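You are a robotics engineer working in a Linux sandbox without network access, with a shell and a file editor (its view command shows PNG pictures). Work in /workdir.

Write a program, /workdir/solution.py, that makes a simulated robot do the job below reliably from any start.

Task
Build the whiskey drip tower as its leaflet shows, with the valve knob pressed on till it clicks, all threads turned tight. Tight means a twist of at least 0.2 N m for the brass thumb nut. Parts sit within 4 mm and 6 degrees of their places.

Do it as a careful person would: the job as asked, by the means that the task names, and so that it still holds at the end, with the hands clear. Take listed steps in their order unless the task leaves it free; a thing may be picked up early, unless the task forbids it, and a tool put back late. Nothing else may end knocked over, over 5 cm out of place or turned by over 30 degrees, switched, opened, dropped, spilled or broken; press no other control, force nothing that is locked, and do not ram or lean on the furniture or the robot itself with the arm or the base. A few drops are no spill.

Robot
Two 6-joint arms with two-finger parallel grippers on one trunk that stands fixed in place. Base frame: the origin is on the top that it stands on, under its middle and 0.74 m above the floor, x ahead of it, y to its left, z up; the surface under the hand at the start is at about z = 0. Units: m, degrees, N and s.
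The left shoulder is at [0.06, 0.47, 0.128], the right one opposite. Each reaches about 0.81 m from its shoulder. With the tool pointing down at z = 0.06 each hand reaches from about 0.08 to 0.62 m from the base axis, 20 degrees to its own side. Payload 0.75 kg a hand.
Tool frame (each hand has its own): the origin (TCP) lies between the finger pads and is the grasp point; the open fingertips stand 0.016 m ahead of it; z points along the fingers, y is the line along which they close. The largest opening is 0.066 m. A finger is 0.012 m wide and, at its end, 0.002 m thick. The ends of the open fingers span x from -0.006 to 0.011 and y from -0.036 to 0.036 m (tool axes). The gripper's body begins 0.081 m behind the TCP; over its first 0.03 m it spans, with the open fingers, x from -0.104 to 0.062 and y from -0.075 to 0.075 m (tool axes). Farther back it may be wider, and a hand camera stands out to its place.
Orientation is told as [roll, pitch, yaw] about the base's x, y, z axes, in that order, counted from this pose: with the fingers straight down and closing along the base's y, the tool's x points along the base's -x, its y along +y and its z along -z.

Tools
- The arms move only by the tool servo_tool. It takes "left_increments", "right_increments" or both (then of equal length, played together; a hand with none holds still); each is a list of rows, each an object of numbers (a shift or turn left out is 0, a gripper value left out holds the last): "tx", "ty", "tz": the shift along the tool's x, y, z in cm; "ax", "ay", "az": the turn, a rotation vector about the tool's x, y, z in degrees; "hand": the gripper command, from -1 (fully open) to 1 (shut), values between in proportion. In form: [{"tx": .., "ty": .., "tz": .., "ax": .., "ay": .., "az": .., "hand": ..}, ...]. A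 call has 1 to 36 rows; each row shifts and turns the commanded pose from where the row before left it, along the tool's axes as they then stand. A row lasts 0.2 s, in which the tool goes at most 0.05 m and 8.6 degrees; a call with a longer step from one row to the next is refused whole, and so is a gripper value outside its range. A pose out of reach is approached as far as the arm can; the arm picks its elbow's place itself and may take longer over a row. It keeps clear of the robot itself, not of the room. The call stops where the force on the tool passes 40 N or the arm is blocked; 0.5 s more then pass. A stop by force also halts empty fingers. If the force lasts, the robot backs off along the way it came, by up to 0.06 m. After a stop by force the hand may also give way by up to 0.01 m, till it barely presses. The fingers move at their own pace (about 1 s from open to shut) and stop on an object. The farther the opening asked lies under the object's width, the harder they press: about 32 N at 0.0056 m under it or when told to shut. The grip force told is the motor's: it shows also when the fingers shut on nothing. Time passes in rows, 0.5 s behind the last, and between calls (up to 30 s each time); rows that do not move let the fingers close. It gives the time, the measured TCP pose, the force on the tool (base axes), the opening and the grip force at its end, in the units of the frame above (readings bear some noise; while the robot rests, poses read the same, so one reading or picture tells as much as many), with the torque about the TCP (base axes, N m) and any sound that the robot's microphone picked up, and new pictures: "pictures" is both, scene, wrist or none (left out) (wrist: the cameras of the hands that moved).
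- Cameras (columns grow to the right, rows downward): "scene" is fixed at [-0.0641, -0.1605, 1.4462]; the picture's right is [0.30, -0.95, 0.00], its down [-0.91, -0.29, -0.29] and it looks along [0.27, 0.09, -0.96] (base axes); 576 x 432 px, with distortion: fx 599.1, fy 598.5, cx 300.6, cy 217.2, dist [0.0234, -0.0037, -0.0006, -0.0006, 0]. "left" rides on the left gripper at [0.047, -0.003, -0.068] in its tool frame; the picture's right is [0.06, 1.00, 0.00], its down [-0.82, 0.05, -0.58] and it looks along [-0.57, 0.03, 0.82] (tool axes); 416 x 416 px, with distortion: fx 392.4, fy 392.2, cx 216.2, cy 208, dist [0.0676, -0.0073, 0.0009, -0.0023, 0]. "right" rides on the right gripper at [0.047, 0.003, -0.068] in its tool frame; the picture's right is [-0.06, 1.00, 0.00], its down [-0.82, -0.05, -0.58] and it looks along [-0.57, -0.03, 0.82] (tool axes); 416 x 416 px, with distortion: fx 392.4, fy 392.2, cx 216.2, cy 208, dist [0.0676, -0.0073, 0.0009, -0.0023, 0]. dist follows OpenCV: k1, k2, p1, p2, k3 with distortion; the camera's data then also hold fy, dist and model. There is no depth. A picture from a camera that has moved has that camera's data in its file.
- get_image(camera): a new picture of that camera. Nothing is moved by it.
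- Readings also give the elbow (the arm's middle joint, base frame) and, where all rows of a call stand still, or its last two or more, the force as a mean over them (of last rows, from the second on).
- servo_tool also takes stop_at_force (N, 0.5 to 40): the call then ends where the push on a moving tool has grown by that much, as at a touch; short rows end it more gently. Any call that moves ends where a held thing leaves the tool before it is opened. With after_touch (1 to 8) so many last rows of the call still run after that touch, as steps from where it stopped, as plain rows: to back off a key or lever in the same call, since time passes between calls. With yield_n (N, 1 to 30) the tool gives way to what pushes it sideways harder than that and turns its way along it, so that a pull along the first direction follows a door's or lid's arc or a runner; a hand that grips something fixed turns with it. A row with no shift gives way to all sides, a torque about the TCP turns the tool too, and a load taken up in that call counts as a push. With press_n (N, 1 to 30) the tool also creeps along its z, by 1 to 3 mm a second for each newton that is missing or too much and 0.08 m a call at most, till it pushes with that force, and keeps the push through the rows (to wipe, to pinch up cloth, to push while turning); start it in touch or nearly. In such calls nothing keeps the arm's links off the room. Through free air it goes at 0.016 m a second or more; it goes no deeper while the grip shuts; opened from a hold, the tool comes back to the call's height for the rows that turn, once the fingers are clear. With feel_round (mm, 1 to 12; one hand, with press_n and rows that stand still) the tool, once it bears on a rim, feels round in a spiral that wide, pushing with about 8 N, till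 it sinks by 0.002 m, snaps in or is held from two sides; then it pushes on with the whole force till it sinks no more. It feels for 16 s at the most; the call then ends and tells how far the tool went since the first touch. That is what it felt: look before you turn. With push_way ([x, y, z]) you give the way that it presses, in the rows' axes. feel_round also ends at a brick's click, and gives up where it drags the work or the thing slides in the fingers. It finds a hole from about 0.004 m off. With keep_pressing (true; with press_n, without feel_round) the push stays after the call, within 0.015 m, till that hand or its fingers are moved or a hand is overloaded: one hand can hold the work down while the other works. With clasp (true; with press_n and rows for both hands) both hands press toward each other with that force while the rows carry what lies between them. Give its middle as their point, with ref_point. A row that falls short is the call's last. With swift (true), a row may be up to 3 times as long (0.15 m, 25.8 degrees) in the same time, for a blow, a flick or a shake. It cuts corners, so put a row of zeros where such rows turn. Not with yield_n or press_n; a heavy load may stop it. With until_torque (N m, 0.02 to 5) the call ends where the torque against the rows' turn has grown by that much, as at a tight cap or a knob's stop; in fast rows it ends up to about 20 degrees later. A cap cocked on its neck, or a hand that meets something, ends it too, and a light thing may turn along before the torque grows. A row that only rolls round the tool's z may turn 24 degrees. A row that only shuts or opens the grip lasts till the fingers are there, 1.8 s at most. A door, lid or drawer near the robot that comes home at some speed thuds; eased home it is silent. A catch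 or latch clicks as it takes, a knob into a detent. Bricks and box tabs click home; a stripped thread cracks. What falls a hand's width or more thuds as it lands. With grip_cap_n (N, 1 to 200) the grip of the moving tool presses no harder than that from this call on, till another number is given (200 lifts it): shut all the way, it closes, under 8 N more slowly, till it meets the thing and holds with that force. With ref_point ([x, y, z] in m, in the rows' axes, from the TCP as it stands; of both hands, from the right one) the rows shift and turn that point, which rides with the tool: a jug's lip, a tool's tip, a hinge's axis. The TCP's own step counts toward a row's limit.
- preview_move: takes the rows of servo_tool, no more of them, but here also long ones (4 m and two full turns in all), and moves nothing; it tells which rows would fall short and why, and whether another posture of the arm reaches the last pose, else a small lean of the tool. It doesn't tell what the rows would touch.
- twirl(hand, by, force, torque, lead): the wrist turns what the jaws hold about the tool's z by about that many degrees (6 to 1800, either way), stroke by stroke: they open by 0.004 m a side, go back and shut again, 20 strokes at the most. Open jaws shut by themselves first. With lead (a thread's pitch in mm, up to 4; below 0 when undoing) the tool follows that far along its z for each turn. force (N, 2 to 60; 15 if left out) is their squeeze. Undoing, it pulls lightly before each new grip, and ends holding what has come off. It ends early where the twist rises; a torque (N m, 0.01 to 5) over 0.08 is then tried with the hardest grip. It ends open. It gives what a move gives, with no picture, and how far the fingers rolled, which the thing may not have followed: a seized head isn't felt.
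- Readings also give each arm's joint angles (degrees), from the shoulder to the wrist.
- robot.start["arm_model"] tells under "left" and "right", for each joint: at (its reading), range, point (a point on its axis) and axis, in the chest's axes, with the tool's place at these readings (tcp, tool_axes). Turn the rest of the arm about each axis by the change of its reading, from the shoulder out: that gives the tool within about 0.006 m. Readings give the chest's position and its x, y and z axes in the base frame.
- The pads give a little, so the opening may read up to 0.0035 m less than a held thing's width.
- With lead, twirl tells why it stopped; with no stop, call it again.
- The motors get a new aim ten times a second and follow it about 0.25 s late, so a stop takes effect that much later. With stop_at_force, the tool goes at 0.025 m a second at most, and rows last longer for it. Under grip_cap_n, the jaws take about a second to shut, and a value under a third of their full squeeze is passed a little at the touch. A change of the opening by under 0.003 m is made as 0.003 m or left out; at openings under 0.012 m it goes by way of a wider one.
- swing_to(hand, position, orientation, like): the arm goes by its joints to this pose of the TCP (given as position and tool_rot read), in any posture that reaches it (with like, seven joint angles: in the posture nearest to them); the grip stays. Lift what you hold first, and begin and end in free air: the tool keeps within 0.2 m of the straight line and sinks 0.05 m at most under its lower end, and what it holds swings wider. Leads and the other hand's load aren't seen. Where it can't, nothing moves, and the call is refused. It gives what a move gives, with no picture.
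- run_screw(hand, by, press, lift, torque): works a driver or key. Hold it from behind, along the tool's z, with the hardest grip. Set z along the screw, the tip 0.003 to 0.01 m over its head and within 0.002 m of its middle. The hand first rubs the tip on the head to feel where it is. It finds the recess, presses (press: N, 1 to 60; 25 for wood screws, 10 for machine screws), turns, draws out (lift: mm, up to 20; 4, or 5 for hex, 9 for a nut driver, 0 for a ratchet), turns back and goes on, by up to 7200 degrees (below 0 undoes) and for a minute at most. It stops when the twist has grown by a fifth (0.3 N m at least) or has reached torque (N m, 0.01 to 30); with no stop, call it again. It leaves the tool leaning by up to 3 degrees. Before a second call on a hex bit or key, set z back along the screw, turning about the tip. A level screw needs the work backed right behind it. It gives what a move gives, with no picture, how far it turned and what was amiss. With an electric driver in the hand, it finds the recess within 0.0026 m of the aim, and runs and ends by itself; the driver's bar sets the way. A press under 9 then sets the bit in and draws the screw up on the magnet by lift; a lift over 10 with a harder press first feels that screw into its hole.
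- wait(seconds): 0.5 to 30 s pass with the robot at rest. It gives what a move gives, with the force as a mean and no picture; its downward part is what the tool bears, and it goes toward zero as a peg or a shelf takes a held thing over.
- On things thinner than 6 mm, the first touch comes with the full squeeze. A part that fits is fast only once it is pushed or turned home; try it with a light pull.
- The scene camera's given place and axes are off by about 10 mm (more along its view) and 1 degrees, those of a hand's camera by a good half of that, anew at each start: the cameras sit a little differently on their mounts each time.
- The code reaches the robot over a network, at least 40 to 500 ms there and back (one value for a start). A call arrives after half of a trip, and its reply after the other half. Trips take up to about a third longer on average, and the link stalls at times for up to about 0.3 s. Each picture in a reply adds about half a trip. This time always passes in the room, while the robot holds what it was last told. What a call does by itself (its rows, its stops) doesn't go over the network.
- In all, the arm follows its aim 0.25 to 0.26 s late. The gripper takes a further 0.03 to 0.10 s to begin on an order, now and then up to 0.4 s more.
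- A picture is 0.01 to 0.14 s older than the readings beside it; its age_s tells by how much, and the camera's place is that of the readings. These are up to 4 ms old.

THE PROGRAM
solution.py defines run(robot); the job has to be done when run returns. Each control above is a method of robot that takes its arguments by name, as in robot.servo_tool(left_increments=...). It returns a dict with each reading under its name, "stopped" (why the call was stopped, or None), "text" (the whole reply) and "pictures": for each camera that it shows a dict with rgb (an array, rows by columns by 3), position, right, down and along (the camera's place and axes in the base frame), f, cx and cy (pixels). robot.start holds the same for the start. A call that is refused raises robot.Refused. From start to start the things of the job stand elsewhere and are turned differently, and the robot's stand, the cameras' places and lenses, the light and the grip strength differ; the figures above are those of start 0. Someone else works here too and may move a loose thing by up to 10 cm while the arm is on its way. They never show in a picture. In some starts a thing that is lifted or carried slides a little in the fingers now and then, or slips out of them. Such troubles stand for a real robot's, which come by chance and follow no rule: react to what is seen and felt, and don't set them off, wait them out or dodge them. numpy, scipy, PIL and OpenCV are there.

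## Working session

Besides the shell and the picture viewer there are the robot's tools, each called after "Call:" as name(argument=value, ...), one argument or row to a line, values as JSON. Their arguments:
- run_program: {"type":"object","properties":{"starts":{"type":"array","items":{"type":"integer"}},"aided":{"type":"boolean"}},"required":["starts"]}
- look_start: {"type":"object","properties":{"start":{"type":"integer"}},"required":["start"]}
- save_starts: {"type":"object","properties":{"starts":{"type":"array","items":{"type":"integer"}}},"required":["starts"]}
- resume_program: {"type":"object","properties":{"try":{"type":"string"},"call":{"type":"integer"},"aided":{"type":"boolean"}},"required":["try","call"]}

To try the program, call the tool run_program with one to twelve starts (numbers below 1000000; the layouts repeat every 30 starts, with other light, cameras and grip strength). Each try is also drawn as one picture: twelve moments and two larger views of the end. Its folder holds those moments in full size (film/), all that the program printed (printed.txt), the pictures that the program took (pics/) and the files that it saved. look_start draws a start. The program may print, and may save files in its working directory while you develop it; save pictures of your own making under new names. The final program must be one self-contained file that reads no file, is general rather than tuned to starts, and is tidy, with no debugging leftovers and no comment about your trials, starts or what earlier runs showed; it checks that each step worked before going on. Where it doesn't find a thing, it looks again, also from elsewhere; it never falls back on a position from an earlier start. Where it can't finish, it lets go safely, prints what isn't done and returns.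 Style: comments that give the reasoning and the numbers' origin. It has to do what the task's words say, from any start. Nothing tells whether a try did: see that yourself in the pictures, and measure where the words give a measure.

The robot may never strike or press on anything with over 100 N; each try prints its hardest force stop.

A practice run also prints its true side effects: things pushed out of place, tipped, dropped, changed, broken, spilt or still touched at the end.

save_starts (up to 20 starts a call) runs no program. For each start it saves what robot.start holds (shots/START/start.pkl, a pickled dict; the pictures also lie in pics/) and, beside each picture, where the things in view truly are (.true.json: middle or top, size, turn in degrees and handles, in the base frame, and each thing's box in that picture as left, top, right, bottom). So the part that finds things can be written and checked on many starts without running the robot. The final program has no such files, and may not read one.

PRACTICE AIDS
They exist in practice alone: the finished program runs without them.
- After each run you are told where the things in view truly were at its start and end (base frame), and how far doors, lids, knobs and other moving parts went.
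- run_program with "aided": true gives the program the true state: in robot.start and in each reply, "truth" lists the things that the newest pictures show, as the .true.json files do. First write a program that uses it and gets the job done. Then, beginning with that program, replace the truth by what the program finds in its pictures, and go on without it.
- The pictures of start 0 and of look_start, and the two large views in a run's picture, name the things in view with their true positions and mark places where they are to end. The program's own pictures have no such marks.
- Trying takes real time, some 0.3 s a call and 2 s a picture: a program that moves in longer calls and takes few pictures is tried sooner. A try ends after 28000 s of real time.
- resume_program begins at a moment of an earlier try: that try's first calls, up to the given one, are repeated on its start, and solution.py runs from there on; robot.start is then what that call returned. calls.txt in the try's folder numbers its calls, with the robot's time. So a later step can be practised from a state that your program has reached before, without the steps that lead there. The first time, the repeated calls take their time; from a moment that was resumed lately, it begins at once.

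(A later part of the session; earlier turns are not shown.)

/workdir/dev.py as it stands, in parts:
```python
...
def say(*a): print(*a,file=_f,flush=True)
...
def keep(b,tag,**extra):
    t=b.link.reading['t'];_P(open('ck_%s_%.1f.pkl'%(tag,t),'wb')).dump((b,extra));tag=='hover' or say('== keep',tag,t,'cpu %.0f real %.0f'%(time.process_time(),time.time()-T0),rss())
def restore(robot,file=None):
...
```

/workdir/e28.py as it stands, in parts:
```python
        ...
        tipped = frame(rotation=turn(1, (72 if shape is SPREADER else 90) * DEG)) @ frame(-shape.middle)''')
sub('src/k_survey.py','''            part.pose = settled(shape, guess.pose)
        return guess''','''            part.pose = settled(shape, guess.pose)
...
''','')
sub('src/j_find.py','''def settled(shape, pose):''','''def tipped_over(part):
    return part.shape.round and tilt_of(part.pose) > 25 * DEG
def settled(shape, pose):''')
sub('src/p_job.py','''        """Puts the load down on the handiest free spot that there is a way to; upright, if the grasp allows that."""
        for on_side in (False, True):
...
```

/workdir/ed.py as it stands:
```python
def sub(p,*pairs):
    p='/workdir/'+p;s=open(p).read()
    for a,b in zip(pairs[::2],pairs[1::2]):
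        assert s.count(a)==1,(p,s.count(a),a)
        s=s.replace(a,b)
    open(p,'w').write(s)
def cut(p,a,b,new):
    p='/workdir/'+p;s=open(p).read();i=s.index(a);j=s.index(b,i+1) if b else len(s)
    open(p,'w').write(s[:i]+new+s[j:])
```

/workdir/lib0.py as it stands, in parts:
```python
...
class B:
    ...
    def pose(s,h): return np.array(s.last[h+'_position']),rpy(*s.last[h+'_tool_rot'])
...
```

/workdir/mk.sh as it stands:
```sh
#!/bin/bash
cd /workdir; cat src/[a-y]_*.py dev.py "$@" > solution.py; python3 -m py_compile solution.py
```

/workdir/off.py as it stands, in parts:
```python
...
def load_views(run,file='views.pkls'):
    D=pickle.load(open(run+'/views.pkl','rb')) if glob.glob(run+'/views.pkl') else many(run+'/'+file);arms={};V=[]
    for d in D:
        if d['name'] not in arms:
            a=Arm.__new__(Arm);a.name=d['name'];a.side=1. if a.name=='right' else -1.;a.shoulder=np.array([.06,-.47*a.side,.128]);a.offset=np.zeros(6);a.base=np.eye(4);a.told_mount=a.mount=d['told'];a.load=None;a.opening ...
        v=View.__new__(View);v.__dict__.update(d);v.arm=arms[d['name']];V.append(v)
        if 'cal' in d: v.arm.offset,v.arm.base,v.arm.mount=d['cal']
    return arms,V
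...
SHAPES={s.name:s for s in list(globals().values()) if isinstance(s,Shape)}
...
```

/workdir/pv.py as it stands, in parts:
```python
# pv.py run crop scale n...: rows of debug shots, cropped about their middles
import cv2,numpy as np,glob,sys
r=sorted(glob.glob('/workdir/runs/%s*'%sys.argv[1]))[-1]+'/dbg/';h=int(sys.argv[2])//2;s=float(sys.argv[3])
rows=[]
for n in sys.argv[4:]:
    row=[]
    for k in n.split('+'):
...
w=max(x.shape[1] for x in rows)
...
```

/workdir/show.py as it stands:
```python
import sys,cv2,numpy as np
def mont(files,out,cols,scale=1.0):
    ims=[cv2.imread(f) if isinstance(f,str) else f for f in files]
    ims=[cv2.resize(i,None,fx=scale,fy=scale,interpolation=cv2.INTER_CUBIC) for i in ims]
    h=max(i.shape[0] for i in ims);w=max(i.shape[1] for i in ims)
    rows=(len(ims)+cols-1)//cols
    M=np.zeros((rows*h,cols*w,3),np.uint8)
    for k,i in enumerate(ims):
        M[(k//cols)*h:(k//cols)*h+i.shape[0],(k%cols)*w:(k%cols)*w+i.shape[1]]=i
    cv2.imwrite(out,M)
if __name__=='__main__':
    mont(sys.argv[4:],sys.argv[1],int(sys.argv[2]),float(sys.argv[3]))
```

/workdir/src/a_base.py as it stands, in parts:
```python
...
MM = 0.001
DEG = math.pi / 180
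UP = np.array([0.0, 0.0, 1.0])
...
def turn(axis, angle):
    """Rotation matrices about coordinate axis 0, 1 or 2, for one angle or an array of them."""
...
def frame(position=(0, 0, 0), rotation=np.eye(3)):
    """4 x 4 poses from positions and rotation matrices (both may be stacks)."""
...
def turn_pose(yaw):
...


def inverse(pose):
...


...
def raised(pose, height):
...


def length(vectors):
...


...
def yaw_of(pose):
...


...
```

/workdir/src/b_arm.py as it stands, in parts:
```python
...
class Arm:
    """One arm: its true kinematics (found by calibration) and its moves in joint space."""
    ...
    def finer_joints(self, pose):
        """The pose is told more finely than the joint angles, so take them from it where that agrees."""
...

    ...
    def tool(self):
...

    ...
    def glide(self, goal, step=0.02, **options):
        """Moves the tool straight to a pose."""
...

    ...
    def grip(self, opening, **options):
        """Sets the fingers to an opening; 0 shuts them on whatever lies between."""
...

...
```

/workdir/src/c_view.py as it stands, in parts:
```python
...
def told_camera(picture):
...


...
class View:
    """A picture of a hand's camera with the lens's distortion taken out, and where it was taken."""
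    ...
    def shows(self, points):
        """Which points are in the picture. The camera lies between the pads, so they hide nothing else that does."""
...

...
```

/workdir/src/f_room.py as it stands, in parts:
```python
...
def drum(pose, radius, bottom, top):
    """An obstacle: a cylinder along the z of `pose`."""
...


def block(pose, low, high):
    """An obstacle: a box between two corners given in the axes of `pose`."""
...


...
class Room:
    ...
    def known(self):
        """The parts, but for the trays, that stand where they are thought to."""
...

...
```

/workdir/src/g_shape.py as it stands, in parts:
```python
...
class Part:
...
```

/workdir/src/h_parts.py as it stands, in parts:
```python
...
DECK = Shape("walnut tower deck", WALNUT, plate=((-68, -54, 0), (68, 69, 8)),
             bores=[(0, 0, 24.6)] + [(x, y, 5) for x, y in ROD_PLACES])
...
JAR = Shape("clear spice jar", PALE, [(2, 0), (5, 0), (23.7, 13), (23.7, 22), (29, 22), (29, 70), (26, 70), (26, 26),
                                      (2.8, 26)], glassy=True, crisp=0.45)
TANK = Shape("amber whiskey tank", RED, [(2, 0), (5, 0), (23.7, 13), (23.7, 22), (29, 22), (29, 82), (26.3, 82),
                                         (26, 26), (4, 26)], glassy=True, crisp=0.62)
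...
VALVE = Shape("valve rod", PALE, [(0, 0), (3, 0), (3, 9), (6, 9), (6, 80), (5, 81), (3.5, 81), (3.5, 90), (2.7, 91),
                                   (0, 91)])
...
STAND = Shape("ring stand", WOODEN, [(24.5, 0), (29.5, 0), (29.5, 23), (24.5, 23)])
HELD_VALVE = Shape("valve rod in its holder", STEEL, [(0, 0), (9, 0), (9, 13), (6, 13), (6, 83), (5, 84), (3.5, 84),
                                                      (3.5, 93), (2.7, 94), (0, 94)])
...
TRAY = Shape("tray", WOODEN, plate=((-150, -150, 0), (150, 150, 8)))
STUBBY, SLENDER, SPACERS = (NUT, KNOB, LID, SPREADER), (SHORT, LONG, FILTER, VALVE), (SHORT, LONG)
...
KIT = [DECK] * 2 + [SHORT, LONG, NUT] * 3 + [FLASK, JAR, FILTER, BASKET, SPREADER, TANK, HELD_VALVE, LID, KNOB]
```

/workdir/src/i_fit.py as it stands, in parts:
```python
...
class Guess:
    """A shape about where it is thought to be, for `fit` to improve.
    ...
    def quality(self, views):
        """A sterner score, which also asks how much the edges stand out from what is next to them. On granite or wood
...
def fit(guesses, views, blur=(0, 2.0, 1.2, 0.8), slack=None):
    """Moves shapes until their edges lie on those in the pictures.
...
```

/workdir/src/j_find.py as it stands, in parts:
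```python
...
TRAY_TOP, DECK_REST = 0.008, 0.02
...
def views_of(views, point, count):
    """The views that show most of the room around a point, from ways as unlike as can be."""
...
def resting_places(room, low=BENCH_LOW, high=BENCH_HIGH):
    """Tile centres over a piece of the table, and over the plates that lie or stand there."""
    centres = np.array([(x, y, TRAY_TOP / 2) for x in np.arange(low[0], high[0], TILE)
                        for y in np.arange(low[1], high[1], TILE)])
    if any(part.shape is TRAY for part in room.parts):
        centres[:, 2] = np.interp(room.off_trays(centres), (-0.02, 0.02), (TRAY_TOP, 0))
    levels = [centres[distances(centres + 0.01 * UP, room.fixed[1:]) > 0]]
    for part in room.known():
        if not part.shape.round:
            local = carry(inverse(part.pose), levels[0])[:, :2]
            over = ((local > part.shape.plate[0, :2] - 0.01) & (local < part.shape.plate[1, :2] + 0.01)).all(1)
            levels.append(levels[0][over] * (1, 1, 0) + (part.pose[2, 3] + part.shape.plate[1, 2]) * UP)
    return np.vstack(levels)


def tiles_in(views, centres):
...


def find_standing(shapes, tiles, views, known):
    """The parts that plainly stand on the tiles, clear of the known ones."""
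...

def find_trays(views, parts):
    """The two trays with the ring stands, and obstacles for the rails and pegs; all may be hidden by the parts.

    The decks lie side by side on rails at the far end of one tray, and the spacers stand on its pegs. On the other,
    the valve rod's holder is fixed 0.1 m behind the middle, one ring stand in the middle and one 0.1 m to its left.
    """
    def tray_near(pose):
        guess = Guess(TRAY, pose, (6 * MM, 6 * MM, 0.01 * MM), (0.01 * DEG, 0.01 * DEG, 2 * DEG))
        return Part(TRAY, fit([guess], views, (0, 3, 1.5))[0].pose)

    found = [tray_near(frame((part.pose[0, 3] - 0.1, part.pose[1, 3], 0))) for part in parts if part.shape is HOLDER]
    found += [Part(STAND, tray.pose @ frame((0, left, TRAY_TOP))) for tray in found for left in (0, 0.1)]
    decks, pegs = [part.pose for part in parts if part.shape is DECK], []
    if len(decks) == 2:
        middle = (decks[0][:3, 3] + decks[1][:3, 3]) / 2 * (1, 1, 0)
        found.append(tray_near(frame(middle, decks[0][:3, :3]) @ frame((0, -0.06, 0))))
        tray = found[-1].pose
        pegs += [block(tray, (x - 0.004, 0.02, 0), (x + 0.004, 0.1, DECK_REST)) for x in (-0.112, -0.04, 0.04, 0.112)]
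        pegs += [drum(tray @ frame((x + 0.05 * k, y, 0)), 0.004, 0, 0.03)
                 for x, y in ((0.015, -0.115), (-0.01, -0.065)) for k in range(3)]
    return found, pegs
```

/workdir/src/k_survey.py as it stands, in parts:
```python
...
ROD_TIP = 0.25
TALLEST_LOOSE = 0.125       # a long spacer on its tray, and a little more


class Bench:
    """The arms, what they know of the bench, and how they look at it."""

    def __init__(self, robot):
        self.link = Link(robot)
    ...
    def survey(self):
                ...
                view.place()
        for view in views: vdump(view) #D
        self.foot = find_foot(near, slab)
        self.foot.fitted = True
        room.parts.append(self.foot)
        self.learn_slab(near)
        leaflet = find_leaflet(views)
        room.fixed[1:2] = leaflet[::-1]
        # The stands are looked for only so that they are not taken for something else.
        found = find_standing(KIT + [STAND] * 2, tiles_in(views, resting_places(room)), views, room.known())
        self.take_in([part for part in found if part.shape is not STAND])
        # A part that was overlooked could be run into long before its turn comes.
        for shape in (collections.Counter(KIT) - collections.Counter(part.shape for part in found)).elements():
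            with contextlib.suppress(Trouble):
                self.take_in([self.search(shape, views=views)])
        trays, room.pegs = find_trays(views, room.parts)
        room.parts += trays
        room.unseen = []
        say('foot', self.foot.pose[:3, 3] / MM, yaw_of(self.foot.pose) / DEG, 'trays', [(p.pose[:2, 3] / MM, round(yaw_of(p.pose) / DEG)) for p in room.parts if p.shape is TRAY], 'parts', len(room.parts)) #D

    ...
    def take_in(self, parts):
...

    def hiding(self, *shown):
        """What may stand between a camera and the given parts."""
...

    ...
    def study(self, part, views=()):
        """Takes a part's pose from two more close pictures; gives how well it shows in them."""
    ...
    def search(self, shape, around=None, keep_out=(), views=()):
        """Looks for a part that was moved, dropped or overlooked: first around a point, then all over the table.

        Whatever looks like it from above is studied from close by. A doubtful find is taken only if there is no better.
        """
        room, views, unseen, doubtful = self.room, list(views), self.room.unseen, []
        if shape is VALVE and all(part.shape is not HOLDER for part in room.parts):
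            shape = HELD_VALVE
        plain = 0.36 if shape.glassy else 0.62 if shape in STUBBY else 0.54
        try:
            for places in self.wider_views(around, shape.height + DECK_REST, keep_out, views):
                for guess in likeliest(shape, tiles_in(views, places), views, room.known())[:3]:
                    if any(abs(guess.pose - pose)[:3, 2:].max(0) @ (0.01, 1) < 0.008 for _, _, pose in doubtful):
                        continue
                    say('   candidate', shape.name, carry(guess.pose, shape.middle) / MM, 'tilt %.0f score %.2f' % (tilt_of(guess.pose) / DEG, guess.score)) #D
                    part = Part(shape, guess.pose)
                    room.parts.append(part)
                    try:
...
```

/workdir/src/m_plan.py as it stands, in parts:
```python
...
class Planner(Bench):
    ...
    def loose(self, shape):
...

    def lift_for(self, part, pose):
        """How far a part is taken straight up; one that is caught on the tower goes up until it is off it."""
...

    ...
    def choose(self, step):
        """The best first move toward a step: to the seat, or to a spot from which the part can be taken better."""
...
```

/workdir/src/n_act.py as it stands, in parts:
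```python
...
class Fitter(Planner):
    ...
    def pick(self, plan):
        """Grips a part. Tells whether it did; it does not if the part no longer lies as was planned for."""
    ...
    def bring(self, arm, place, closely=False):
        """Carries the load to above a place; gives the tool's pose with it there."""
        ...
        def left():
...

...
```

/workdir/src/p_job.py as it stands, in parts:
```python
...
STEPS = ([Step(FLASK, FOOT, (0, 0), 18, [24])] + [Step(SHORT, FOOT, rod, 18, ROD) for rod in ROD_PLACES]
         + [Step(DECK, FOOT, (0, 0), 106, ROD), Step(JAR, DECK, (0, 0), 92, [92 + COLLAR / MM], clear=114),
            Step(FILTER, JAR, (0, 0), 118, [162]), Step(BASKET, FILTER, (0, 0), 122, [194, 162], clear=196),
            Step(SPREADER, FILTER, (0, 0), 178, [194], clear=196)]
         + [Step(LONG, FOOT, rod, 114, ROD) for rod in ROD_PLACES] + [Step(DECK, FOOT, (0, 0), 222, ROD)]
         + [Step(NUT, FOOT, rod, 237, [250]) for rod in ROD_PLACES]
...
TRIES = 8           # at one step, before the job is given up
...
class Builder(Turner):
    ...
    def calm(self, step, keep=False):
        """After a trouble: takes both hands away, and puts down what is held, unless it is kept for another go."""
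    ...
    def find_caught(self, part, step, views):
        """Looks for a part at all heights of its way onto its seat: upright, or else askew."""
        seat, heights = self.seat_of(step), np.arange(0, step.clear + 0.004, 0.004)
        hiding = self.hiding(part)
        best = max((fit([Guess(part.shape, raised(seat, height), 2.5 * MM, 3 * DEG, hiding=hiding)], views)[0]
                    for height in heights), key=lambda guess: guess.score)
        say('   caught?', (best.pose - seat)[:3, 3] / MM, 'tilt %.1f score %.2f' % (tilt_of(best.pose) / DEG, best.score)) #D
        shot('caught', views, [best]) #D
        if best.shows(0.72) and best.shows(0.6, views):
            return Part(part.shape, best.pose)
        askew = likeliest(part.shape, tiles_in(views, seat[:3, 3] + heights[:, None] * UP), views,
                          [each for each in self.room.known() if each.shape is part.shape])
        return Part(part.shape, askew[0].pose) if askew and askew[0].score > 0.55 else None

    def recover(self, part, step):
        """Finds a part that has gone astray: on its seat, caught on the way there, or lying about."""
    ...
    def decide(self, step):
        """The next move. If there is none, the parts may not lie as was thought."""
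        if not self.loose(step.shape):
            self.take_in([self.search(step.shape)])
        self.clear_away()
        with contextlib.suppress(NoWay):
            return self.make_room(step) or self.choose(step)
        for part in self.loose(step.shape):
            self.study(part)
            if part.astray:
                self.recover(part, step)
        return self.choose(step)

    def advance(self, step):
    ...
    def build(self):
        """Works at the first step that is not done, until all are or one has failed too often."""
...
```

```bash
cd /workdir && cat > t80.py <<'EOF'
from off import *
import re
runs=sorted(glob.glob('runs/05[013]_*')+glob.glob('runs/04[67]_*'))
for r in runs[int(sys.argv[1])::2]:
    try: arms,V=load_views(r)
    except Exception as e: continue
    F=[(SHAPES[m[1]],np.array(m[2].split(),float)*MM,float(m[3])) for m in re.finditer(r'found (.*) \[(.*)\] tilt .* score (.*)',open(r+'/log.txt').read())]
    spots={HELD_VALVE:[(.1,0)],STAND:[(0,0),(0,.1)],JAR:[(0,0),(0,.1)],TANK:[(0,0),(0,.1)]};good=[];bad=[];t=time.time()
    for s,p,sc in F:
        for sp in spots.get(s,()):
            g=fit([Guess(TRAY,frame((*(p[:2]-sp),0)),(6*MM,6*MM,.01*MM),(.01*DEG,.01*DEG,2*DEG))],V,(0,3,1.5))[0]
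            (good if length(g.pose[:2,3]-(.39,-.27))<.012 else bad).append('%s%.2f/%.2f'%(s.name[0],g.score,g.quality(V)))
    print(r[5:],'valve',[sc for s,p,sc in F if s is HELD_VALVE],'good',*good,'| bad',*sorted(bad,key=lambda x:x[1:])[-2:],'%.0fs'%(time.time()-t),flush=True)
EOF
(python3 t80.py 0 > o1.txt & python3 t80.py 1 > o2.txt; wait); cat o1.txt o2.txt | sort
```

```text
046_start114 valve [0.52] good r0.80/0.85 r0.80/0.85 v0.80/0.85 | bad c0.36/0.35 r0.38/0.33 4s
046_start115 valve [0.49] good r0.75/0.81 r0.75/0.81 v0.75/0.81 | bad r0.31/0.28 r0.37/0.35 4s
046_start116 valve [0.56] good r0.76/0.83 r0.76/0.83 v0.76/0.83 | bad r0.28/0.28 r0.35/0.30 4s
046_start117 valve [0.56] good r0.77/0.81 r0.77/0.81 v0.77/0.81 | bad r0.39/0.36 a0.49/0.48 3s
046_start118 valve [0.55] good r0.79/0.85 r0.79/0.85 v0.79/0.85 | bad r0.32/0.32 r0.36/0.33 7s
046_start119 valve [0.59] good r0.77/0.83 r0.77/0.83 v0.77/0.83 | bad r0.37/0.36 r0.39/0.35 7s
046_start123 valve [0.55] good r0.78/0.84 r0.78/0.84 v0.78/0.84 | bad r0.38/0.33 a0.44/0.41 8s
046_start124 valve [0.56] good r0.82/0.88 c0.82/0.88 v0.82/0.88 | bad c0.32/0.30 a0.33/0.34 6s
046_start134 valve [0.57] good r0.77/0.83 r0.77/0.83 v0.77/0.83 | bad r0.39/0.33 c0.47/0.47 7s
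046_start135 valve [0.57] good r0.78/0.84 r0.78/0.84 v0.78/0.84 | bad r0.28/0.28 r0.37/0.32 6s
046_start136 valve [0.56] good r0.77/0.81 r0.77/0.81 v0.77/0.81 | bad r0.35/0.32 r0.36/0.31 7s
046_start142 valve [0.54] good | bad r0.70/0.76 v0.70/0.76 7s
047_start120 valve [0.61] good r0.78/0.84 r0.78/0.84 v0.78/0.84 | bad r0.31/0.31 r0.32/0.29 3s
047_start126 valve [0.55] good r0.76/0.82 r0.76/0.82 v0.76/0.82 | bad r0.29/0.28 r0.34/0.29 4s
047_start127 valve [0.6] good r0.69/0.74 r0.69/0.74 v0.69/0.74 | bad r0.31/0.29 r0.34/0.31 5s
047_start128 valve [0.56] good r0.71/0.78 c0.71/0.78 v0.71/0.78 | bad r0.27/0.26 c0.36/0.31 3s
047_start129 valve [0.64] good r0.73/0.78 r0.73/0.78 v0.73/0.78 | bad r0.35/0.33 r0.36/0.32 3s
047_start132 valve [0.57] good r0.82/0.87 r0.82/0.87 v0.82/0.87 | bad r0.36/0.33 c0.53/0.53 5s
047_start140 valve [0.61] good r0.79/0.85 r0.79/0.85 v0.79/0.85 | bad a0.36/0.27 r0.37/0.35 6s
047_start145 valve [0.57] good r0.78/0.82 r0.78/0.82 v0.78/0.82 | bad r0.35/0.31 r0.37/0.36 5s
047_start147 valve [0.58] good r0.75/0.81 r0.75/0.81 v0.75/0.81 | bad r0.38/0.36 a0.49/0.48 6s
047_start148 valve [0.59] good r0.76/0.84 r0.76/0.84 v0.76/0.84 | bad r0.34/0.32 r0.38/0.35 6s
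047_start154 valve [0.58] good r0.82/0.87 v0.82/0.87 c0.82/0.87 | bad a0.34/0.34 r0.35/0.34 4s
047_start165 valve [0.6] good r0.78/0.85 r0.78/0.85 v0.78/0.84 | bad a0.31/0.26 r0.34/0.30 7s
050_start0 valve [0.59] good r0.76/0.81 r0.76/0.81 v0.76/0.81 | bad r0.31/0.28 r0.31/0.30 3s
050_start13 valve [0.61] good r0.76/0.84 r0.76/0.84 v0.76/0.84 | bad r0.37/0.37 c0.42/0.36 4s
050_start17 valve [] good | bad r0.76/0.80 r0.76/0.80 5s
050_start20 valve [0.56] good r0.79/0.85 r0.79/0.85 v0.79/0.85 | bad r0.32/0.30 r0.36/0.34 4s
050_start21 valve [0.61] good r0.79/0.86 r0.79/0.86 v0.79/0.86 | bad r0.36/0.33 a0.37/0.32 6s
050_start22 valve [0.56] good | bad r0.64/0.68 v0.65/0.68 5s
050_start26 valve [0.56] good r0.76/0.82 r0.76/0.82 v0.76/0.82 | bad r0.30/0.30 r0.37/0.32 4s
050_start6 valve [0.58] good r0.75/0.82 r0.75/0.82 v0.75/0.82 | bad r0.27/0.27 r0.34/0.29 4s
050_start7 valve [0.55] good r0.70/0.76 r0.70/0.76 v0.70/0.76 | bad r0.30/0.29 r0.35/0.31 7s
050_start9 valve [] good r0.77/0.81 r0.77/0.81 | bad r0.36/0.34 r0.39/0.34 5s
051_start181 valve [0.58] good c0.26/0.10 | bad r0.77/0.79 v0.77/0.79 5s
051_start182 valve [0.55] good r0.79/0.83 r0.79/0.83 v0.79/0.83 | bad r0.36/0.32 a0.40/0.38 7s
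051_start185 valve [0.56] good r0.78/0.83 r0.78/0.83 v0.78/0.83 | bad r0.32/0.29 r0.40/0.37 7s
051_start186 valve [0.58] good r0.74/0.81 r0.74/0.81 v0.74/0.81 | bad r0.28/0.28 r0.34/0.29 3s
051_start190 valve [0.56] good r0.75/0.79 r0.75/0.79 v0.75/0.79 | bad r0.32/0.31 r0.37/0.31 7s
051_start191 valve [0.58] good r0.77/0.84 r0.77/0.84 v0.77/0.84 | bad r0.34/0.32 r0.37/0.36 7s
051_start193 valve [0.57] good r0.78/0.84 r0.78/0.84 v0.78/0.84 | bad c0.40/0.35 r0.40/0.38 7s
051_start197 valve [] good | bad r0.77/0.81 r0.77/0.81 6s
051_start198 valve [0.58] good r0.76/0.81 r0.76/0.81 v0.76/0.81 | bad a0.33/0.32 c0.59/0.58 7s
051_start199 valve [0.51] good r0.75/0.80 r0.75/0.81 v0.75/0.80 | bad r0.29/0.27 r0.33/0.28 6s
051_start201 valve [0.58] good r0.81/0.86 r0.81/0.86 v0.81/0.86 | bad a0.38/0.32 r0.38/0.38 2s
051_start203 valve [0.58] good r0.72/0.78 r0.72/0.78 v0.72/0.78 | bad r0.27/0.26 r0.34/0.30 7s
053_start213 valve [] good r0.81/0.86 r0.81/0.86 | bad r0.37/0.33 a0.45/0.42 1s
```

```bash
cd /workdir && cat > e31.py <<'EOF'
from ed import *
s=open('src/j_find.py').read()
i=s.index('def find_trays')
s=s[:i]+'''def tray_near(pose, views):
    return fit([Guess(TRAY, pose, (6 * MM, 6 * MM, 0.01 * MM), (0.01 * DEG, 0.01 * DEG, 2 * DEG))], views, (0, 3, 1.5))[0]


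def find_glass_tray(views, parts):
    """The tray for the glassware with its ring stands and the valve rod, which shows only faintly against it.

    The rod's holder is fixed 0.1 m behind its middle, one stand in the middle and one 0.1 m to its left. So each
    of these, and a jar or tank that may hide a stand, tells where the tray's outline is worth trying.
    """
    holder, stands = np.array([(0.1, 0, TRAY_TOP)]), np.array([(0, 0, TRAY_TOP), (0, 0.1, TRAY_TOP)])
    spots = {HELD_VALVE: holder, STAND: stands, JAR: stands, TANK: stands}
    trays = [tray_near(frame((part.pose[:3, 3] - spot) * (1, 1, 0)), views)
             for part in parts for spot in spots.get(part.shape, ())]
    best = max(trays, key=lambda guess: guess.score, default=None)
    if best is None or not best.shows(0.8, views):
        return []
    pose = tray_near(best.pose, views).pose
    return [Part(TRAY, pose)] + [Part(shape, pose @ frame(spot)) for shape in (HELD_VALVE, STAND) for spot in spots[shape]]


def find_deck_tray(views, decks):
    """The tray at whose far end the decks lie side by side, and obstacles for its rails and the spacers' pegs."""
    middle = (decks[0].pose[:3, 3] + decks[1].pose[:3, 3]) / 2 * (1, 1, 0)
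    pose = tray_near(frame(middle, decks[0].pose[:3, :3]) @ frame((0, -0.06, 0)), views).pose
    rails = [block(pose, (x - 0.004, 0.02, 0), (x + 0.004, 0.1, DECK_REST)) for x in (-0.112, -0.04, 0.04, 0.112)]
    return Part(TRAY, pose), rails + [drum(pose @ frame((x + 0.05 * k, y, 0)), 0.004, 0, 0.03)
                                      for x, y in ((0.015, -0.115), (-0.01, -0.065)) for k in range(3)]
'''
open('src/j_find.py','w').write(s)
EOF
PYTHONPATH=. python3 e31.py; cat > t81.py <<'EOF'
from off import *
import re
runs=sorted(glob.glob('runs/05[013]_*')+glob.glob('runs/04[67]_*'))
for r in runs[int(sys.argv[1])::2]:
    try: arms,V=load_views(r)
    except Exception as e: continue
    L=open(r+'/log.txt').read()
    F=[Part(SHAPES[m[1]],frame(np.array(m[2].split(),float)*MM)) for m in re.finditer(r'found (.*) \[(.*)\] tilt .* score (.*)',L)]
    T=find_glass_tray(V,[p for p in F if p.shape is not HELD_VALVE])
    v=[p for p in F if p.shape is HELD_VALVE]
    g=fit([Guess(HELD_VALVE,T[1].pose,2*MM,.2*DEG)],views_of(V,T[1].middle,6))[0] if T else 0
    m=re.search(r'plan rod.*\n.*refit (\[.*?\])',L)
    print(r[5:],T and (T[0].pose[:2,3]/MM,round(yaw_of(T[0].pose)/DEG,1)),T and v and (v[0].pose[:3,3]-T[1].pose[:3,3])/MM,T and (g.pose[:3,3]-T[1].pose[:3,3])/MM,m and m[1],flush=True)
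EOF
(python3 t81.py 0 > o1.txt & python3 t81.py 1 > o2.txt; wait); cat o1.txt o2.txt | sort
```

```text
046_start114 (array([ 385.96, -275.91]), -0.6) [-0.16  0.16 -1.18] [-0.21  0.19 -1.23] [-1.4  -1.36  0.7 ]
046_start115 (array([ 393.11, -270.5 ]), 0.0) [ 0.61  0.63 -1.58] [ 0.42  0.79 -1.39] [-1.49 -1.56 -0.03]
046_start116 (array([ 390.98, -272.4 ]), -0.2) [ 0.08  0.54 -0.59] [ 0.11  0.52 -0.51] [ 1.99 -0.69  0.37]
046_start117 (array([ 393.55, -274.07]), -0.4) [ 0.58 -0.42 -0.54] [ 0.06  0.08 -0.16] None
046_start118 (array([ 389.04, -267.06]), 0.3) [ 0.28  0.08 -1.28] [-0.24  0.64 -0.9 ] None
046_start119 (array([ 389.59, -266.33]), 0.3) [ 0.2   0.28 -0.77] [-0.12  0.69 -0.7 ] [-1.16 -1.45  0.44]
046_start123 (array([ 389.9 , -274.15]), -0.3) [0.32 0.37 0.33] [0.22 0.51 0.49] [ 0.8   0.72 -0.21]
046_start124 (array([ 386.03, -269.11]), 0.1) [ 0.18  0.12 -0.95] [ 0.01  0.33 -0.87] None
046_start134 (array([ 394.95, -269.85]), -0.1) [ 0.26  0.09 -0.68] [ 0.11  0.43 -0.5 ] [-1.24 -1.56  0.49]
046_start135 (array([ 392.3, -268.8]), 0.2) [-0.16  0.17 -1.52] [-0.07  0.16 -1.24] [-2.38 -0.2  -0.26]
046_start136 (array([ 392.34, -267.48]), 0.1) [ 0.65 -0.36 -0.77] [-0.03  0.57 -0.53] [-1.62 -1.3   0.44]
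046_start142 (array([ 336.61, -271.48]), -0.1) [ 0.45  0.18 -0.93] [ 0.1   0.35 -0.73] [-2.6  -0.37 -0.98]
047_start120 (array([ 391.51, -272.31]), -0.3) [ 0.7  -0.24 -0.55] [ 0.15  0.33 -0.3 ] [-1.76 -1.43  0.33]
047_start126 (array([ 392.69, -271.05]), -0.0) [-0.3   0.46  0.22] [-0.34 -0.19  0.14] None
047_start127 (array([ 387.8, -269.3]), 0.1) [-0.11  0.13 -0.95] [-0.19  0.24 -0.72] None
047_start128 (array([ 389.49, -270.01]), 0.1) [-0.08  0.81 -1.29] [-0.05  0.78 -1.09] [-2.29 -0.32 -0.54]
047_start129 (array([ 388.09, -272.75]), -0.3) [ 0.04  0.35 -1.  ] [-0.1   0.54 -0.68] [-1.   -1.24  0.36]
047_start132 (array([ 393.11, -261.69]), 0.8) [ 0.61  0.11 -0.82] [ 0.16  0.77 -0.49] None
047_start140 (array([ 392.14, -268.18]), 0.2) [-0.11  0.26 -1.04] [-0.09  0.47 -0.81] [-2.77 -0.17 -0.69]
047_start145 (array([ 392.73, -270.28]), 0.0) [ 0.18  0.41 -0.93] [ 0.09  0.59 -0.79] [-1.25 -1.32  0.28]
047_start147 (array([ 392.98, -274.99]), -0.5) [ 0.35  0.05 -0.57] [ 0.17  0.31 -0.25] [-1.85  0.58  0.32]
047_start148 (array([ 388.59, -267.34]), 0.4) [-0.35  0.17  0.94] [-0.38  0.5   1.4 ] [-1.64 -1.61 -0.4 ]
047_start154 (array([ 385.82, -269.07]), 0.2) [ 0.16 -0.03 -1.3 ] [-0.11  0.33 -1.09] [-1.64 -1.1   0.24]
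047_start165 (array([ 392.09, -268.98]), 0.2) [ 0.08  0.33 -0.98] [-0.08  0.42 -0.94] [ 2.19 -0.04  0.54]
050_start0 (array([ 391.28, -271.95]), -0.3) [ 0.4   0.45 -0.84] [ 0.22  0.63 -0.7 ] [ 2.02 -3.25 -1.57]
050_start13 (array([ 390.59, -275.07]), -0.4) [-0.14  0.31 -0.38] [-0.21  0.48 -0.18] None
050_start17 (array([ 395.76, -322.48]), -0.2) [] [ 0.09  0.69 -0.68] None
050_start20 (array([ 392.25, -267.94]), 0.2) [ 0.04  0.46 -1.34] [-0.06  0.65 -1.18] [-2.01 -0.34 -1.56]
050_start21 (array([ 393.58, -269.42]), 0.1) [ 0.24  0.12 -0.39] [-0.    0.3  -0.12] None
050_start22 (array([ 336.62, -272.06]), -0.2) [ 1.38 -0.12 -1.68] [-0.02  0.37 -0.72] None
050_start26 (array([ 390.54, -272.16]), -0.2) [ 0.92 -0.2  -0.92] [-0.05  0.61 -0.58] None
050_start6 (array([ 392.58, -270.53]), 0.0) [-0.05  0.63 -0.35] [-0.5   0.26 -0.51] None
050_start7 (array([ 387.28, -269.78]), 0.1) [ 0.06  0.19 -0.53] [-0.03  0.34 -0.24] None
050_start9 (array([ 388.66, -273.  ]), -0.4) [] [-0.05  0.1  -1.33] None
051_start181 (array([ 325.93, -320.98]), -0.3) [ 0.69  0.6  -0.43] [ 0.66  0.49 -0.37] [-0.98  0.24  0.06]
051_start182 (array([ 389.93, -276.51]), -0.8) [-0.12  0.23 -1.18] [-0.35  0.51 -1.05] [-0.87 -0.72  0.81]
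051_start185 (array([ 390.96, -272.25]), -0.3) [ 0.47  0.29 -0.85] [ 0.04  0.71 -0.61] [-0.56 -0.24  0.4 ]
051_start186 (array([ 392.83, -270.69]), 0.1) [ 0.03  0.32 -0.73] [-0.19  0.38 -0.47] [-0.57  0.1   0.67]
051_start190 (array([ 392.83, -270.74]), -0.0) [ 0.1   0.08 -1.06] [-0.16  0.41 -0.72] [-0.68 -0.78  1.1 ]
051_start191 (array([ 391.53, -267.65]), 0.3) [ 0.46  0.18 -0.64] [ 0.18  0.7  -0.26] None
051_start193 (array([ 390.27, -274.49]), -0.4) [ 0.09  0.4  -1.71] [-0.11  0.54 -1.37] [ 0.33 -0.65  0.84]
051_start197 (array([ 395.92, -322.55]), -0.1) [] [ 0.17  0.12 -0.67] [-1.21  0.12 -0.52]
051_start198 (array([ 395.62, -268.8 ]), 0.1) [-0.14  0.29 -1.12] [ 0.09  0.45 -0.86] [-0.29 -0.54  0.55]
051_start199 (array([ 394.89, -271.23]), 0.2) [ 0.7   0.46 -1.8 ] [-0.01  0.81 -1.38] [-0.52 -0.2  -0.09]
051_start201 (array([ 393.38, -269.6 ]), 0.1) [ 0.35 -0.06 -0.39] [ 0.08  0.3  -0.14] [-0.89 -0.53  0.02]
051_start203 (array([ 384.59, -272.12]), -0.2) [ 0.45  0.33 -0.34] [ 0.01  0.97 -0.09] [-0.41 -0.15  0.8 ]
053_start213 (array([ 389.47, -273.91]), -0.4) [] [ 0.17  0.51 -0.17] None
```

```bash
cd /workdir && cat > e32.py <<'EOF'
from ed import *
sub('src/j_find.py','''def tray_near(pose, views):
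    return fit([Guess(TRAY, pose, (6 * MM, 6 * MM, 0.01 * MM), (0.01 * DEG, 0.01 * DEG, 2 * DEG))], views, (0, 3, 1.5))[0]
''','''def tray_near(pose, views):
    guess = Guess(TRAY, pose, (6 * MM, 6 * MM, 0.01 * MM), (0.01 * DEG, 0.01 * DEG, 2 * DEG))
    return fit([guess], views, (0, 3, 1.5))[0]
''','''    return [Part(TRAY, pose)] + [Part(shape, pose @ frame(spot)) for shape in (HELD_VALVE, STAND) for spot in spots[shape]]
''','''    return [Part(TRAY, pose)] + [Part(shape, pose @ frame(spot))
                                 for shape in (HELD_VALVE, STAND) for spot in spots[shape]]
''','''    if any(part.shape is TRAY for part in room.parts):
''','''    if sum(part.shape is TRAY for part in room.parts) == 2:
''')
sub('src/k_survey.py','''        # The stands are looked for only so that they are not taken for something else.
        found = find_standing(KIT + [STAND] * 2, tiles_in(views, resting_places(room)), views, room.known())
        self.take_in([part for part in found if part.shape is not STAND])
''','''        found = find_standing(KIT + [STAND] * 2, tiles_in(views, resting_places(room)), views, room.known())
        if on_tray := find_glass_tray(views, found):
            found = [part for part in found if part.shape not in (STAND, HELD_VALVE)] + on_tray
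        self.take_in(found)
''','''        trays, room.pegs = find_trays(views, room.parts)
        room.parts += trays
''','''        if len(decks := [part for part in room.parts if part.shape is DECK]) == 2:
            tray, room.pegs = find_deck_tray(views, decks)
            room.parts.append(tray)
''','''        plain = 0.36 if shape.glassy else 0.62 if shape in STUBBY else 0.54
''','''        plain = plain_quality(shape)
''','''TALLEST_LOOSE = 0.125       # a long spacer on its tray, and a little more
''','''TALLEST_LOOSE = 0.125       # a long spacer on its tray, and a little more


def plain_quality(shape):
    """How well a part has to show in close pictures to be beyond doubt; edges of other things stay under this."""
    return 0.36 if shape.glassy else 0.62 if shape in STUBBY else 0.54
''')
sub('src/p_job.py','''        hiding = self.hiding(part)
        best = max((fit([Guess(part.shape, raised(seat, height), 2.5 * MM, 3 * DEG, hiding=hiding)], views)[0]
                    for height in heights), key=lambda guess: guess.score)
''','''        poses, hiding = [raised(seat, height) for height in heights], self.hiding(part)
        if part.shape is VALVE:
            # Fallen into the tank, it stands anywhere on the floor, 9 mm up, and leans on the rim, 58 mm higher.
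            poses += [seat @ turn_pose(way * DEG) @ frame((out * MM, 0, 9 * MM), turn(1, math.atan2(20 - out, 58)))
                      for way in range(0, 360, 15) for out in (-20, -10, 0, 10)]
        best = max((fit([Guess(part.shape, pose, 2.5 * MM, 3 * DEG, hiding=hiding)], views)[0] for pose in poses),
                   key=lambda guess: guess.score)
''','''        for part in self.loose(step.shape):
            self.study(part)
            if part.astray:
                self.recover(part, step)
        return self.choose(step)
''','''        faint = [part for part in self.loose(step.shape) if self.study(part) < plain_quality(step.shape)]
        for part in faint:
            if part.astray:
                self.recover(part, step)
        try:
            return self.choose(step)
        except NoWay:
            # What shows only faintly and cannot be taken may well be something else, so it is looked for anew.
            for part in faint:
                part.astray = True
            raise
''')
EOF
PYTHONPATH=. python3 e32.py
cat > job_valve.py <<'EOF'
TRUE=[]
def look2(self):
    r=self.link.robot.get_image(camera=self.name);picture=r["pictures"][self.name]
    t=r.get('truth');t=t['things'] if isinstance(t,dict) and 'things' in t else t
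    for x in t or []:
        if x['name']=='valve rod' and (not TRUE or TRUE[-1]!=(x['centre'],x['tilt'])): TRUE.append((x['centre'],x['tilt']));say('      TRUE',*TRUE[-1])
    return View(picture,self,self.finer_joints(told_camera(picture)@inverse(self.told_mount)))
Arm.look=look2
LAST=18;TRIES=3
def run1(robot):
    b,x=restore(robot);step=STEPS[17];rng=np.random.default_rng(SEED)
    for k in range(COUNT):
        say('ROUND',k)
        plan=b.decide(step);arm=plan.arm
        assert b.pick(plan)
        arm.glide(raised(arm.tool,b.lift_for(plan.part,arm.tool@arm.hold)))
        b.bring(arm,plan.place)
        arm.glide(frame(np.r_[turn(2,rng.uniform(0,7))[:2,0]*rng.uniform(.004,.018),-rng.uniform(0,.02)])@arm.tool)
        arm.grip(.03);b.calm(step);b.plan=None;keep(b,'dropped')
        try: b.build()
        except Trouble as e: say('GIVE UP',e);return
        b.placed.pop(step).fitted=False;b.secured.discard(step)
COUNT=6;SEED=1
EOF
./mk.sh job_valve.py; grep -n " 298[2-4]\.[0-9] s" runs/051_start185/calls.txt
```

```text
1556:1556 2983.7 s servo_tool
1557:1557 2983.8 s get_image
```

Call:
resume_program(
  try="051_start185",
  call=1556,
  aided=true,
)

```text
start 185: the program ran to its end; ended at 4329 s after 584 calls; force stops 0; side effects: none; picture: runs/054_start185/film.png
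truly, at the start (base frame, m): tower foot middle [0.378, 0.007, 0.125], turned -106.0 degrees; catch flask middle [0.107, -0.187, 0.034], turned 20.0 degrees; short copper spacer middle [0.275, 0.175, 0.052], turned -90.0 degrees; long black spacer middle [0.325, 0.2, 0.062], turned -90.0 degrees; short copper spacer middle [0.275, 0.225, 0.052], turned -90.0 degrees; long black spacer middle [0.325, 0.25, 0.062], turned -90.0 degrees; short copper spacer middle [0.275, 0.275, 0.052], turned -90.0 degrees; long black spacer middle [0.325, 0.3, 0.062], turned -90.0 degrees; walnut tower deck middle [0.458, 0.366, 0.024], turned -90.0 degrees; walnut tower deck middle [0.458, 0.214, 0.024], turned -90.0 degrees; clear spice jar middle [0.226, 0.045, 0.035], turned 105.0 degrees; stem filter middle [0.449, -0.2, 0.047], turned -165.0 degrees; spice basket middle [0.442, -0.482, 0.028], turned -175.0 degrees; drip spreader middle [0.119, -0.049, 0.008], turned 119.0 degrees; amber whiskey tank middle [0.566, -0.351, 0.041], turned -170.0 degrees; valve rod middle [0.49, -0.27, 0.057], turned -90.0 degrees
truly, at the end (base frame, m): tower foot middle [0.383, -0.002, 0.125], turned -112.0 degrees; catch flask middle [0.377, 0.0, 0.052], turned 103.0 degrees; short copper spacer middle [0.429, -0.02, 0.062], turned -51.0 degrees; short copper spacer middle [0.362, 0.065, 0.062], turned -133.0 degrees; long black spacer middle [0.361, 0.066, 0.168], turned -116.0 degrees; short copper spacer middle [0.321, -0.037, 0.062], turned -143.0 degrees; long black spacer middle [0.321, -0.037, 0.168], turned -158.0 degrees; walnut tower deck middle [0.385, -0.003, 0.11], turned -111.0 degrees; walnut tower deck middle [0.385, -0.003, 0.226], turned -111.0 degrees; clear spice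 jar middle [0.377, 0.0, 0.127], turned 137.0 degrees; spice basket middle [0.376, 0.0, 0.15], turned -82.0 degrees; drip spreader middle [0.376, -0.001, 0.186], turned 71.0 degrees; amber whiskey tank middle [0.378, 0.001, 0.249], turned -108.0 degrees; valve rod middle [0.388, 0.005, 0.279], turned -93.0 degrees; tank lid middle [0.313, -0.165, 0.018], turned 121.0 degrees; brass thumb nut middle [0.321, -0.037, 0.237], turned -54.0 degrees
```

```bash
cd /workdir; r=$(ls -d runs/054*); grep -n "ROUND\|caught\|candidate\|STEP\|plan\|TROUBLE\|MOVED\|!!\|refit\|GIVE\|Error\|gripped\|TRUE" $r/log.txt | cut -c1-160 | head -150; tail -5 $r/log.txt
```

```text
3:ROUND 0
4:      TRUE [0.49, -0.27, 0.057] 0
5:   refit [-0.71 -0.36  0.38] z 10.5 tilt 1.7 score 0.75 0.75 q 0.72 0.72
7:   refit [ 0.17 -0.09  0.5 ] z 11.0 tilt 1.4 score 0.73 0.67 q 0.68 0.60
14:   gripped 10.8 32.0 [ 0.74  0.14 -0.04]
15:      TRUE [0.377, 0.001, 0.358] 1
19:STEP 17 valve rod t=3028
20:      TRUE [0.36, -0.004, 0.279] 0
24:   caught? [-11.59  -1.56  11.37] tilt 6.7 score 0.57
26:  plan rod left lean -50 w 12.0 cost 0.8 fall 0 from [369.19  -3.31 234.31] 
27:   refit [ 1.25 -0.72  0.46] z 234.7 tilt 6.3 score 0.46 0.44 q 0.35 0.35
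29:   refit [-0.64 -1.36  0.02] z 234.7 tilt 5.2 score 0.54 0.62 q 0.46 0.57
35:   gripped 10.8 32.3 [ 0.27 -1.8  -0.01]
36:      TRUE [0.376, 0.0, 0.36] 5
41:      TRUE [0.376, 0.001, 0.347] 5
42:      TRUE [0.376, 0.001, 0.348] 5
50:      TRUE [0.378, 0.001, 0.268] 1
54:STEP 18 tank lid t=3135
55:ROUND 1
56:   refit [-0.81  1.48 -0.09] z 222.9 tilt 0.8 score 0.77 0.77 q 0.70 0.70
58:   refit [-0.03 -0.05 -0.45] z 222.4 tilt 1.4 score 0.75 0.65 q 0.66 0.54
65:   gripped 10.8 32.0 [ 1.32  0.02 -0.28]
66:      TRUE [0.378, 0.001, 0.349] 1
70:STEP 17 valve rod t=3178
71:      TRUE [0.388, 0.005, 0.279] 0
75:   caught? [12.45  2.15 10.44] tilt 11.7 score 0.51
77:   candidate valve rod [ 547.15 -149.99   15.68] tilt 82 score 0.44
78:   refit [ -2.82 -13.14   2.1 ] z 16.3 tilt 88.1 score 0.46 0.40 q 0.40 0.35
80:   candidate valve rod [248.31 143.82  47.83] tilt 5 score 0.39
81:   refit [ 0.46 -0.72  4.82] z 7.3 tilt 5.3 score 0.29 0.24 q 0.15 0.20
83:   candidate valve rod [545.19 163.39  44.85] tilt 29 score 0.38
84:   refit [ 3.7  11.83 -4.32] z -3.1 tilt 16.5 score 0.39 0.43 q 0.35 0.37
86:   candidate valve rod [ 248.69 -157.43    7.68] tilt 98 score 0.39
87:   refit [ 1.37  2.62 -0.81] z 8.4 tilt 91.9 score 0.34 0.40 q 0.28 0.30
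89:   candidate valve rod [ 552.15 -160.23    8.82] tilt 95 score 0.38
90:   refit [-4.7  -3.97 -0.43] z 7.8 tilt 89.2 score 0.43 0.35 q 0.36 0.30
92:   candidate valve rod [ 547.96 -140.88   15.06] tilt 86 score 0.46
93:   refit [ 6.49 -6.    8.62] z 15.8 tilt 80.0 score 0.57 0.52 q 0.48 0.27
95:   candidate valve rod [ 547.08 -185.13   50.11] tilt 14 score 0.39
96:   refit [ 4.7  -1.73 -0.11] z 6.7 tilt 17.7 score 0.29 0.35 q 0.29 0.30
98:   candidate valve rod [552.43 175.08   7.35] tilt 82 score 0.38
99:   refit [-3.9  -3.49  3.29] z 6.8 tilt 85.1 score 0.52 0.46 q 0.46 0.41
101:   candidate valve rod [ 552.7  -138.88   15.61] tilt 84 score 0.49
102:   refit [ 1.39  0.19 -1.61] z 19.7 tilt 97.2 score 0.49 0.50 q 0.34 0.24
104:   candidate valve rod [551.3  173.78  13.11] tilt 94 score 0.43
105:   refit [-1.22 -0.41 -4.17] z 6.0 tilt 86.3 score 0.55 0.51 q 0.32 0.17
107:   candidate valve rod [ 547.45 -178.44   49.82] tilt 11 score 0.41
108:   refit [ 4.29  5.25 -0.99] z 4.8 tilt 14.4 score 0.29 0.33 q 0.26 0.28
110:   refit [-0.55 -1.74  0.65] z 8.8 tilt 86.8 score 0.44 0.43 q 0.43 0.41
112:  TROUBLE no grasp suits the valve rod
114:STEP 17 valve rod t=3760
115:   candidate valve rod [551.53 175.18   6.38] tilt 87 score 0.39
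116:   refit [-1.01 -3.33  1.92] z 1.6 tilt 81.5 score 0.54 0.51 q 0.46 0.46
118:   candidate valve rod [554.98  54.34   7.94] tilt 85 score 0.38
119:   refit [5.98 1.29 3.84] z 4.6 tilt 81.0 score 0.50 0.55 q 0.40 0.43
121:   candidate valve rod [457.87  -6.34  60.14] tilt 2 score 0.33
122:   refit [-3.15  0.56  0.92] z 15.7 tilt 4.5 score 0.45 0.47 q 0.36 0.38
124:   candidate valve rod [ 553.21 -138.93   18.48] tilt 84 score 0.47
125:   refit [  0.06 -10.08   1.73] z 14.9 tilt 83.3 score 0.55 0.54 q 0.44 0.23
127:   candidate valve rod [ 553.96 -157.95    8.4 ] tilt 89 score 0.45
128:   refit [ 0.89  0.22 -2.08] z 4.8 tilt 88.0 score 0.55 0.48 q 0.51 0.38
130:   candidate valve rod [479.44  47.52  44.6 ] tilt 10 score 0.42
131:   refit [-3.78 -2.14  3.39] z 3.0 tilt 8.4 score 0.36 0.48 q 0.30 0.38
133:   candidate valve rod [ 547.54 -148.2    24.9 ] tilt 124 score 0.49
134:   refit [17.11 19.23 -0.35] z 21.4 tilt 86.0 score 0.60 0.68 q 0.39 0.34
136:   candidate valve rod [457.   174.37  17.  ] tilt 100 score 0.38
137:   refit [-4.86  1.93 -2.69] z 4.5 tilt 77.5 score 0.49 0.41 q 0.33 0.34
140:   refit [-7.58 -2.48  3.03] z 10.8 tilt 91.3 score 0.50 0.46 q 0.44 0.41
142:  TROUBLE no grasp suits the valve rod
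144:STEP 17 valve rod t=4199
145:   candidate valve rod [ 554.4  -157.73    8.83] tilt 88 score 0.50
146:   refit [ 0.84 -0.26 -1.47] z 5.7 tilt 87.9 score 0.57 0.58 q 0.52 0.61
148:   candidate valve rod [ 559.36 -139.47   20.69] tilt 107 score 0.49
149:   refit [-7.25 -6.72  1.27] z 14.8 tilt 81.0 score 0.55 0.54 q 0.51 0.56
151:   candidate valve rod [ 553.78 -157.6    14.35] tilt 91 score 0.48
152:   refit [-2.09  1.37  8.32] z 17.1 tilt 83.0 score 0.57 0.56 q 0.54 0.59
155:  plan rod right lean -72 w 12.0 cost 4.3 fall 0 from [ 555.25 -111.21   17.1 ] 
156:   refit [ 0.21 -2.64 -0.73] z 17.6 tilt 84.5 score 0.46 0.51 q 0.49 0.52
158:   refit [-0.48  1.09 -0.43] z 26.7 tilt 96.6 score 0.64 0.54 q 0.64 0.58
160:  TROUBLE the right arm cannot get there
162:GIVE UP the right arm cannot get there
      [41]
  TROUBLE the right arm cannot get there
== keep trouble 4329.1 cpu 404 real 6484 ['457', '457']
GIVE UP the right arm cannot get there
END t=4329 real 6484
```

```bash
cd /workdir && ls runs/054_start185/dbg | grep jpg | head -24 | tr '\n' ' '; for r in runs/0[345]*; do awk -v r=$r '/^STEP/{s=$2} /caught\?/{if(s==17){c=$0;getline;print r,c,$0}}' $r/log.txt 2>/dev/null; done; python3 pv.py 054 400 0.8 $(ls runs/054_start185/dbg | grep caught | sed 's/_.*//' | awk '{printf "%d+%d ",$1-1,$1}') 5+6
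```

```text
001_refit.jpg 002_refit.jpg 003_hand.jpg 004_inspect.jpg 005_caught.jpg 006_refit.jpg 007_refit.jpg 008_hand.jpg 009_measure.jpg 010_inspect.jpg 011_refit.jpg 012_refit.jpg 013_hand.jpg 014_inspect.jpg 015_caught.jpg 016_refit.jpg 017_refit.jpg 018_refit.jpg 019_refit.jpg 020_refit.jpg 021_refit.jpg 022_refit.jpg 023_refit.jpg 024_refit.jpg runs/047_start128    caught? [3.15 1.87 1.53] tilt 0.4 score 0.30       [185]
runs/054_start185    caught? [-11.59  -1.56  11.37] tilt 6.7 score 0.57       [5]
runs/054_start185    caught? [12.45  2.15 10.44] tilt 11.7 score 0.51       [15]
```

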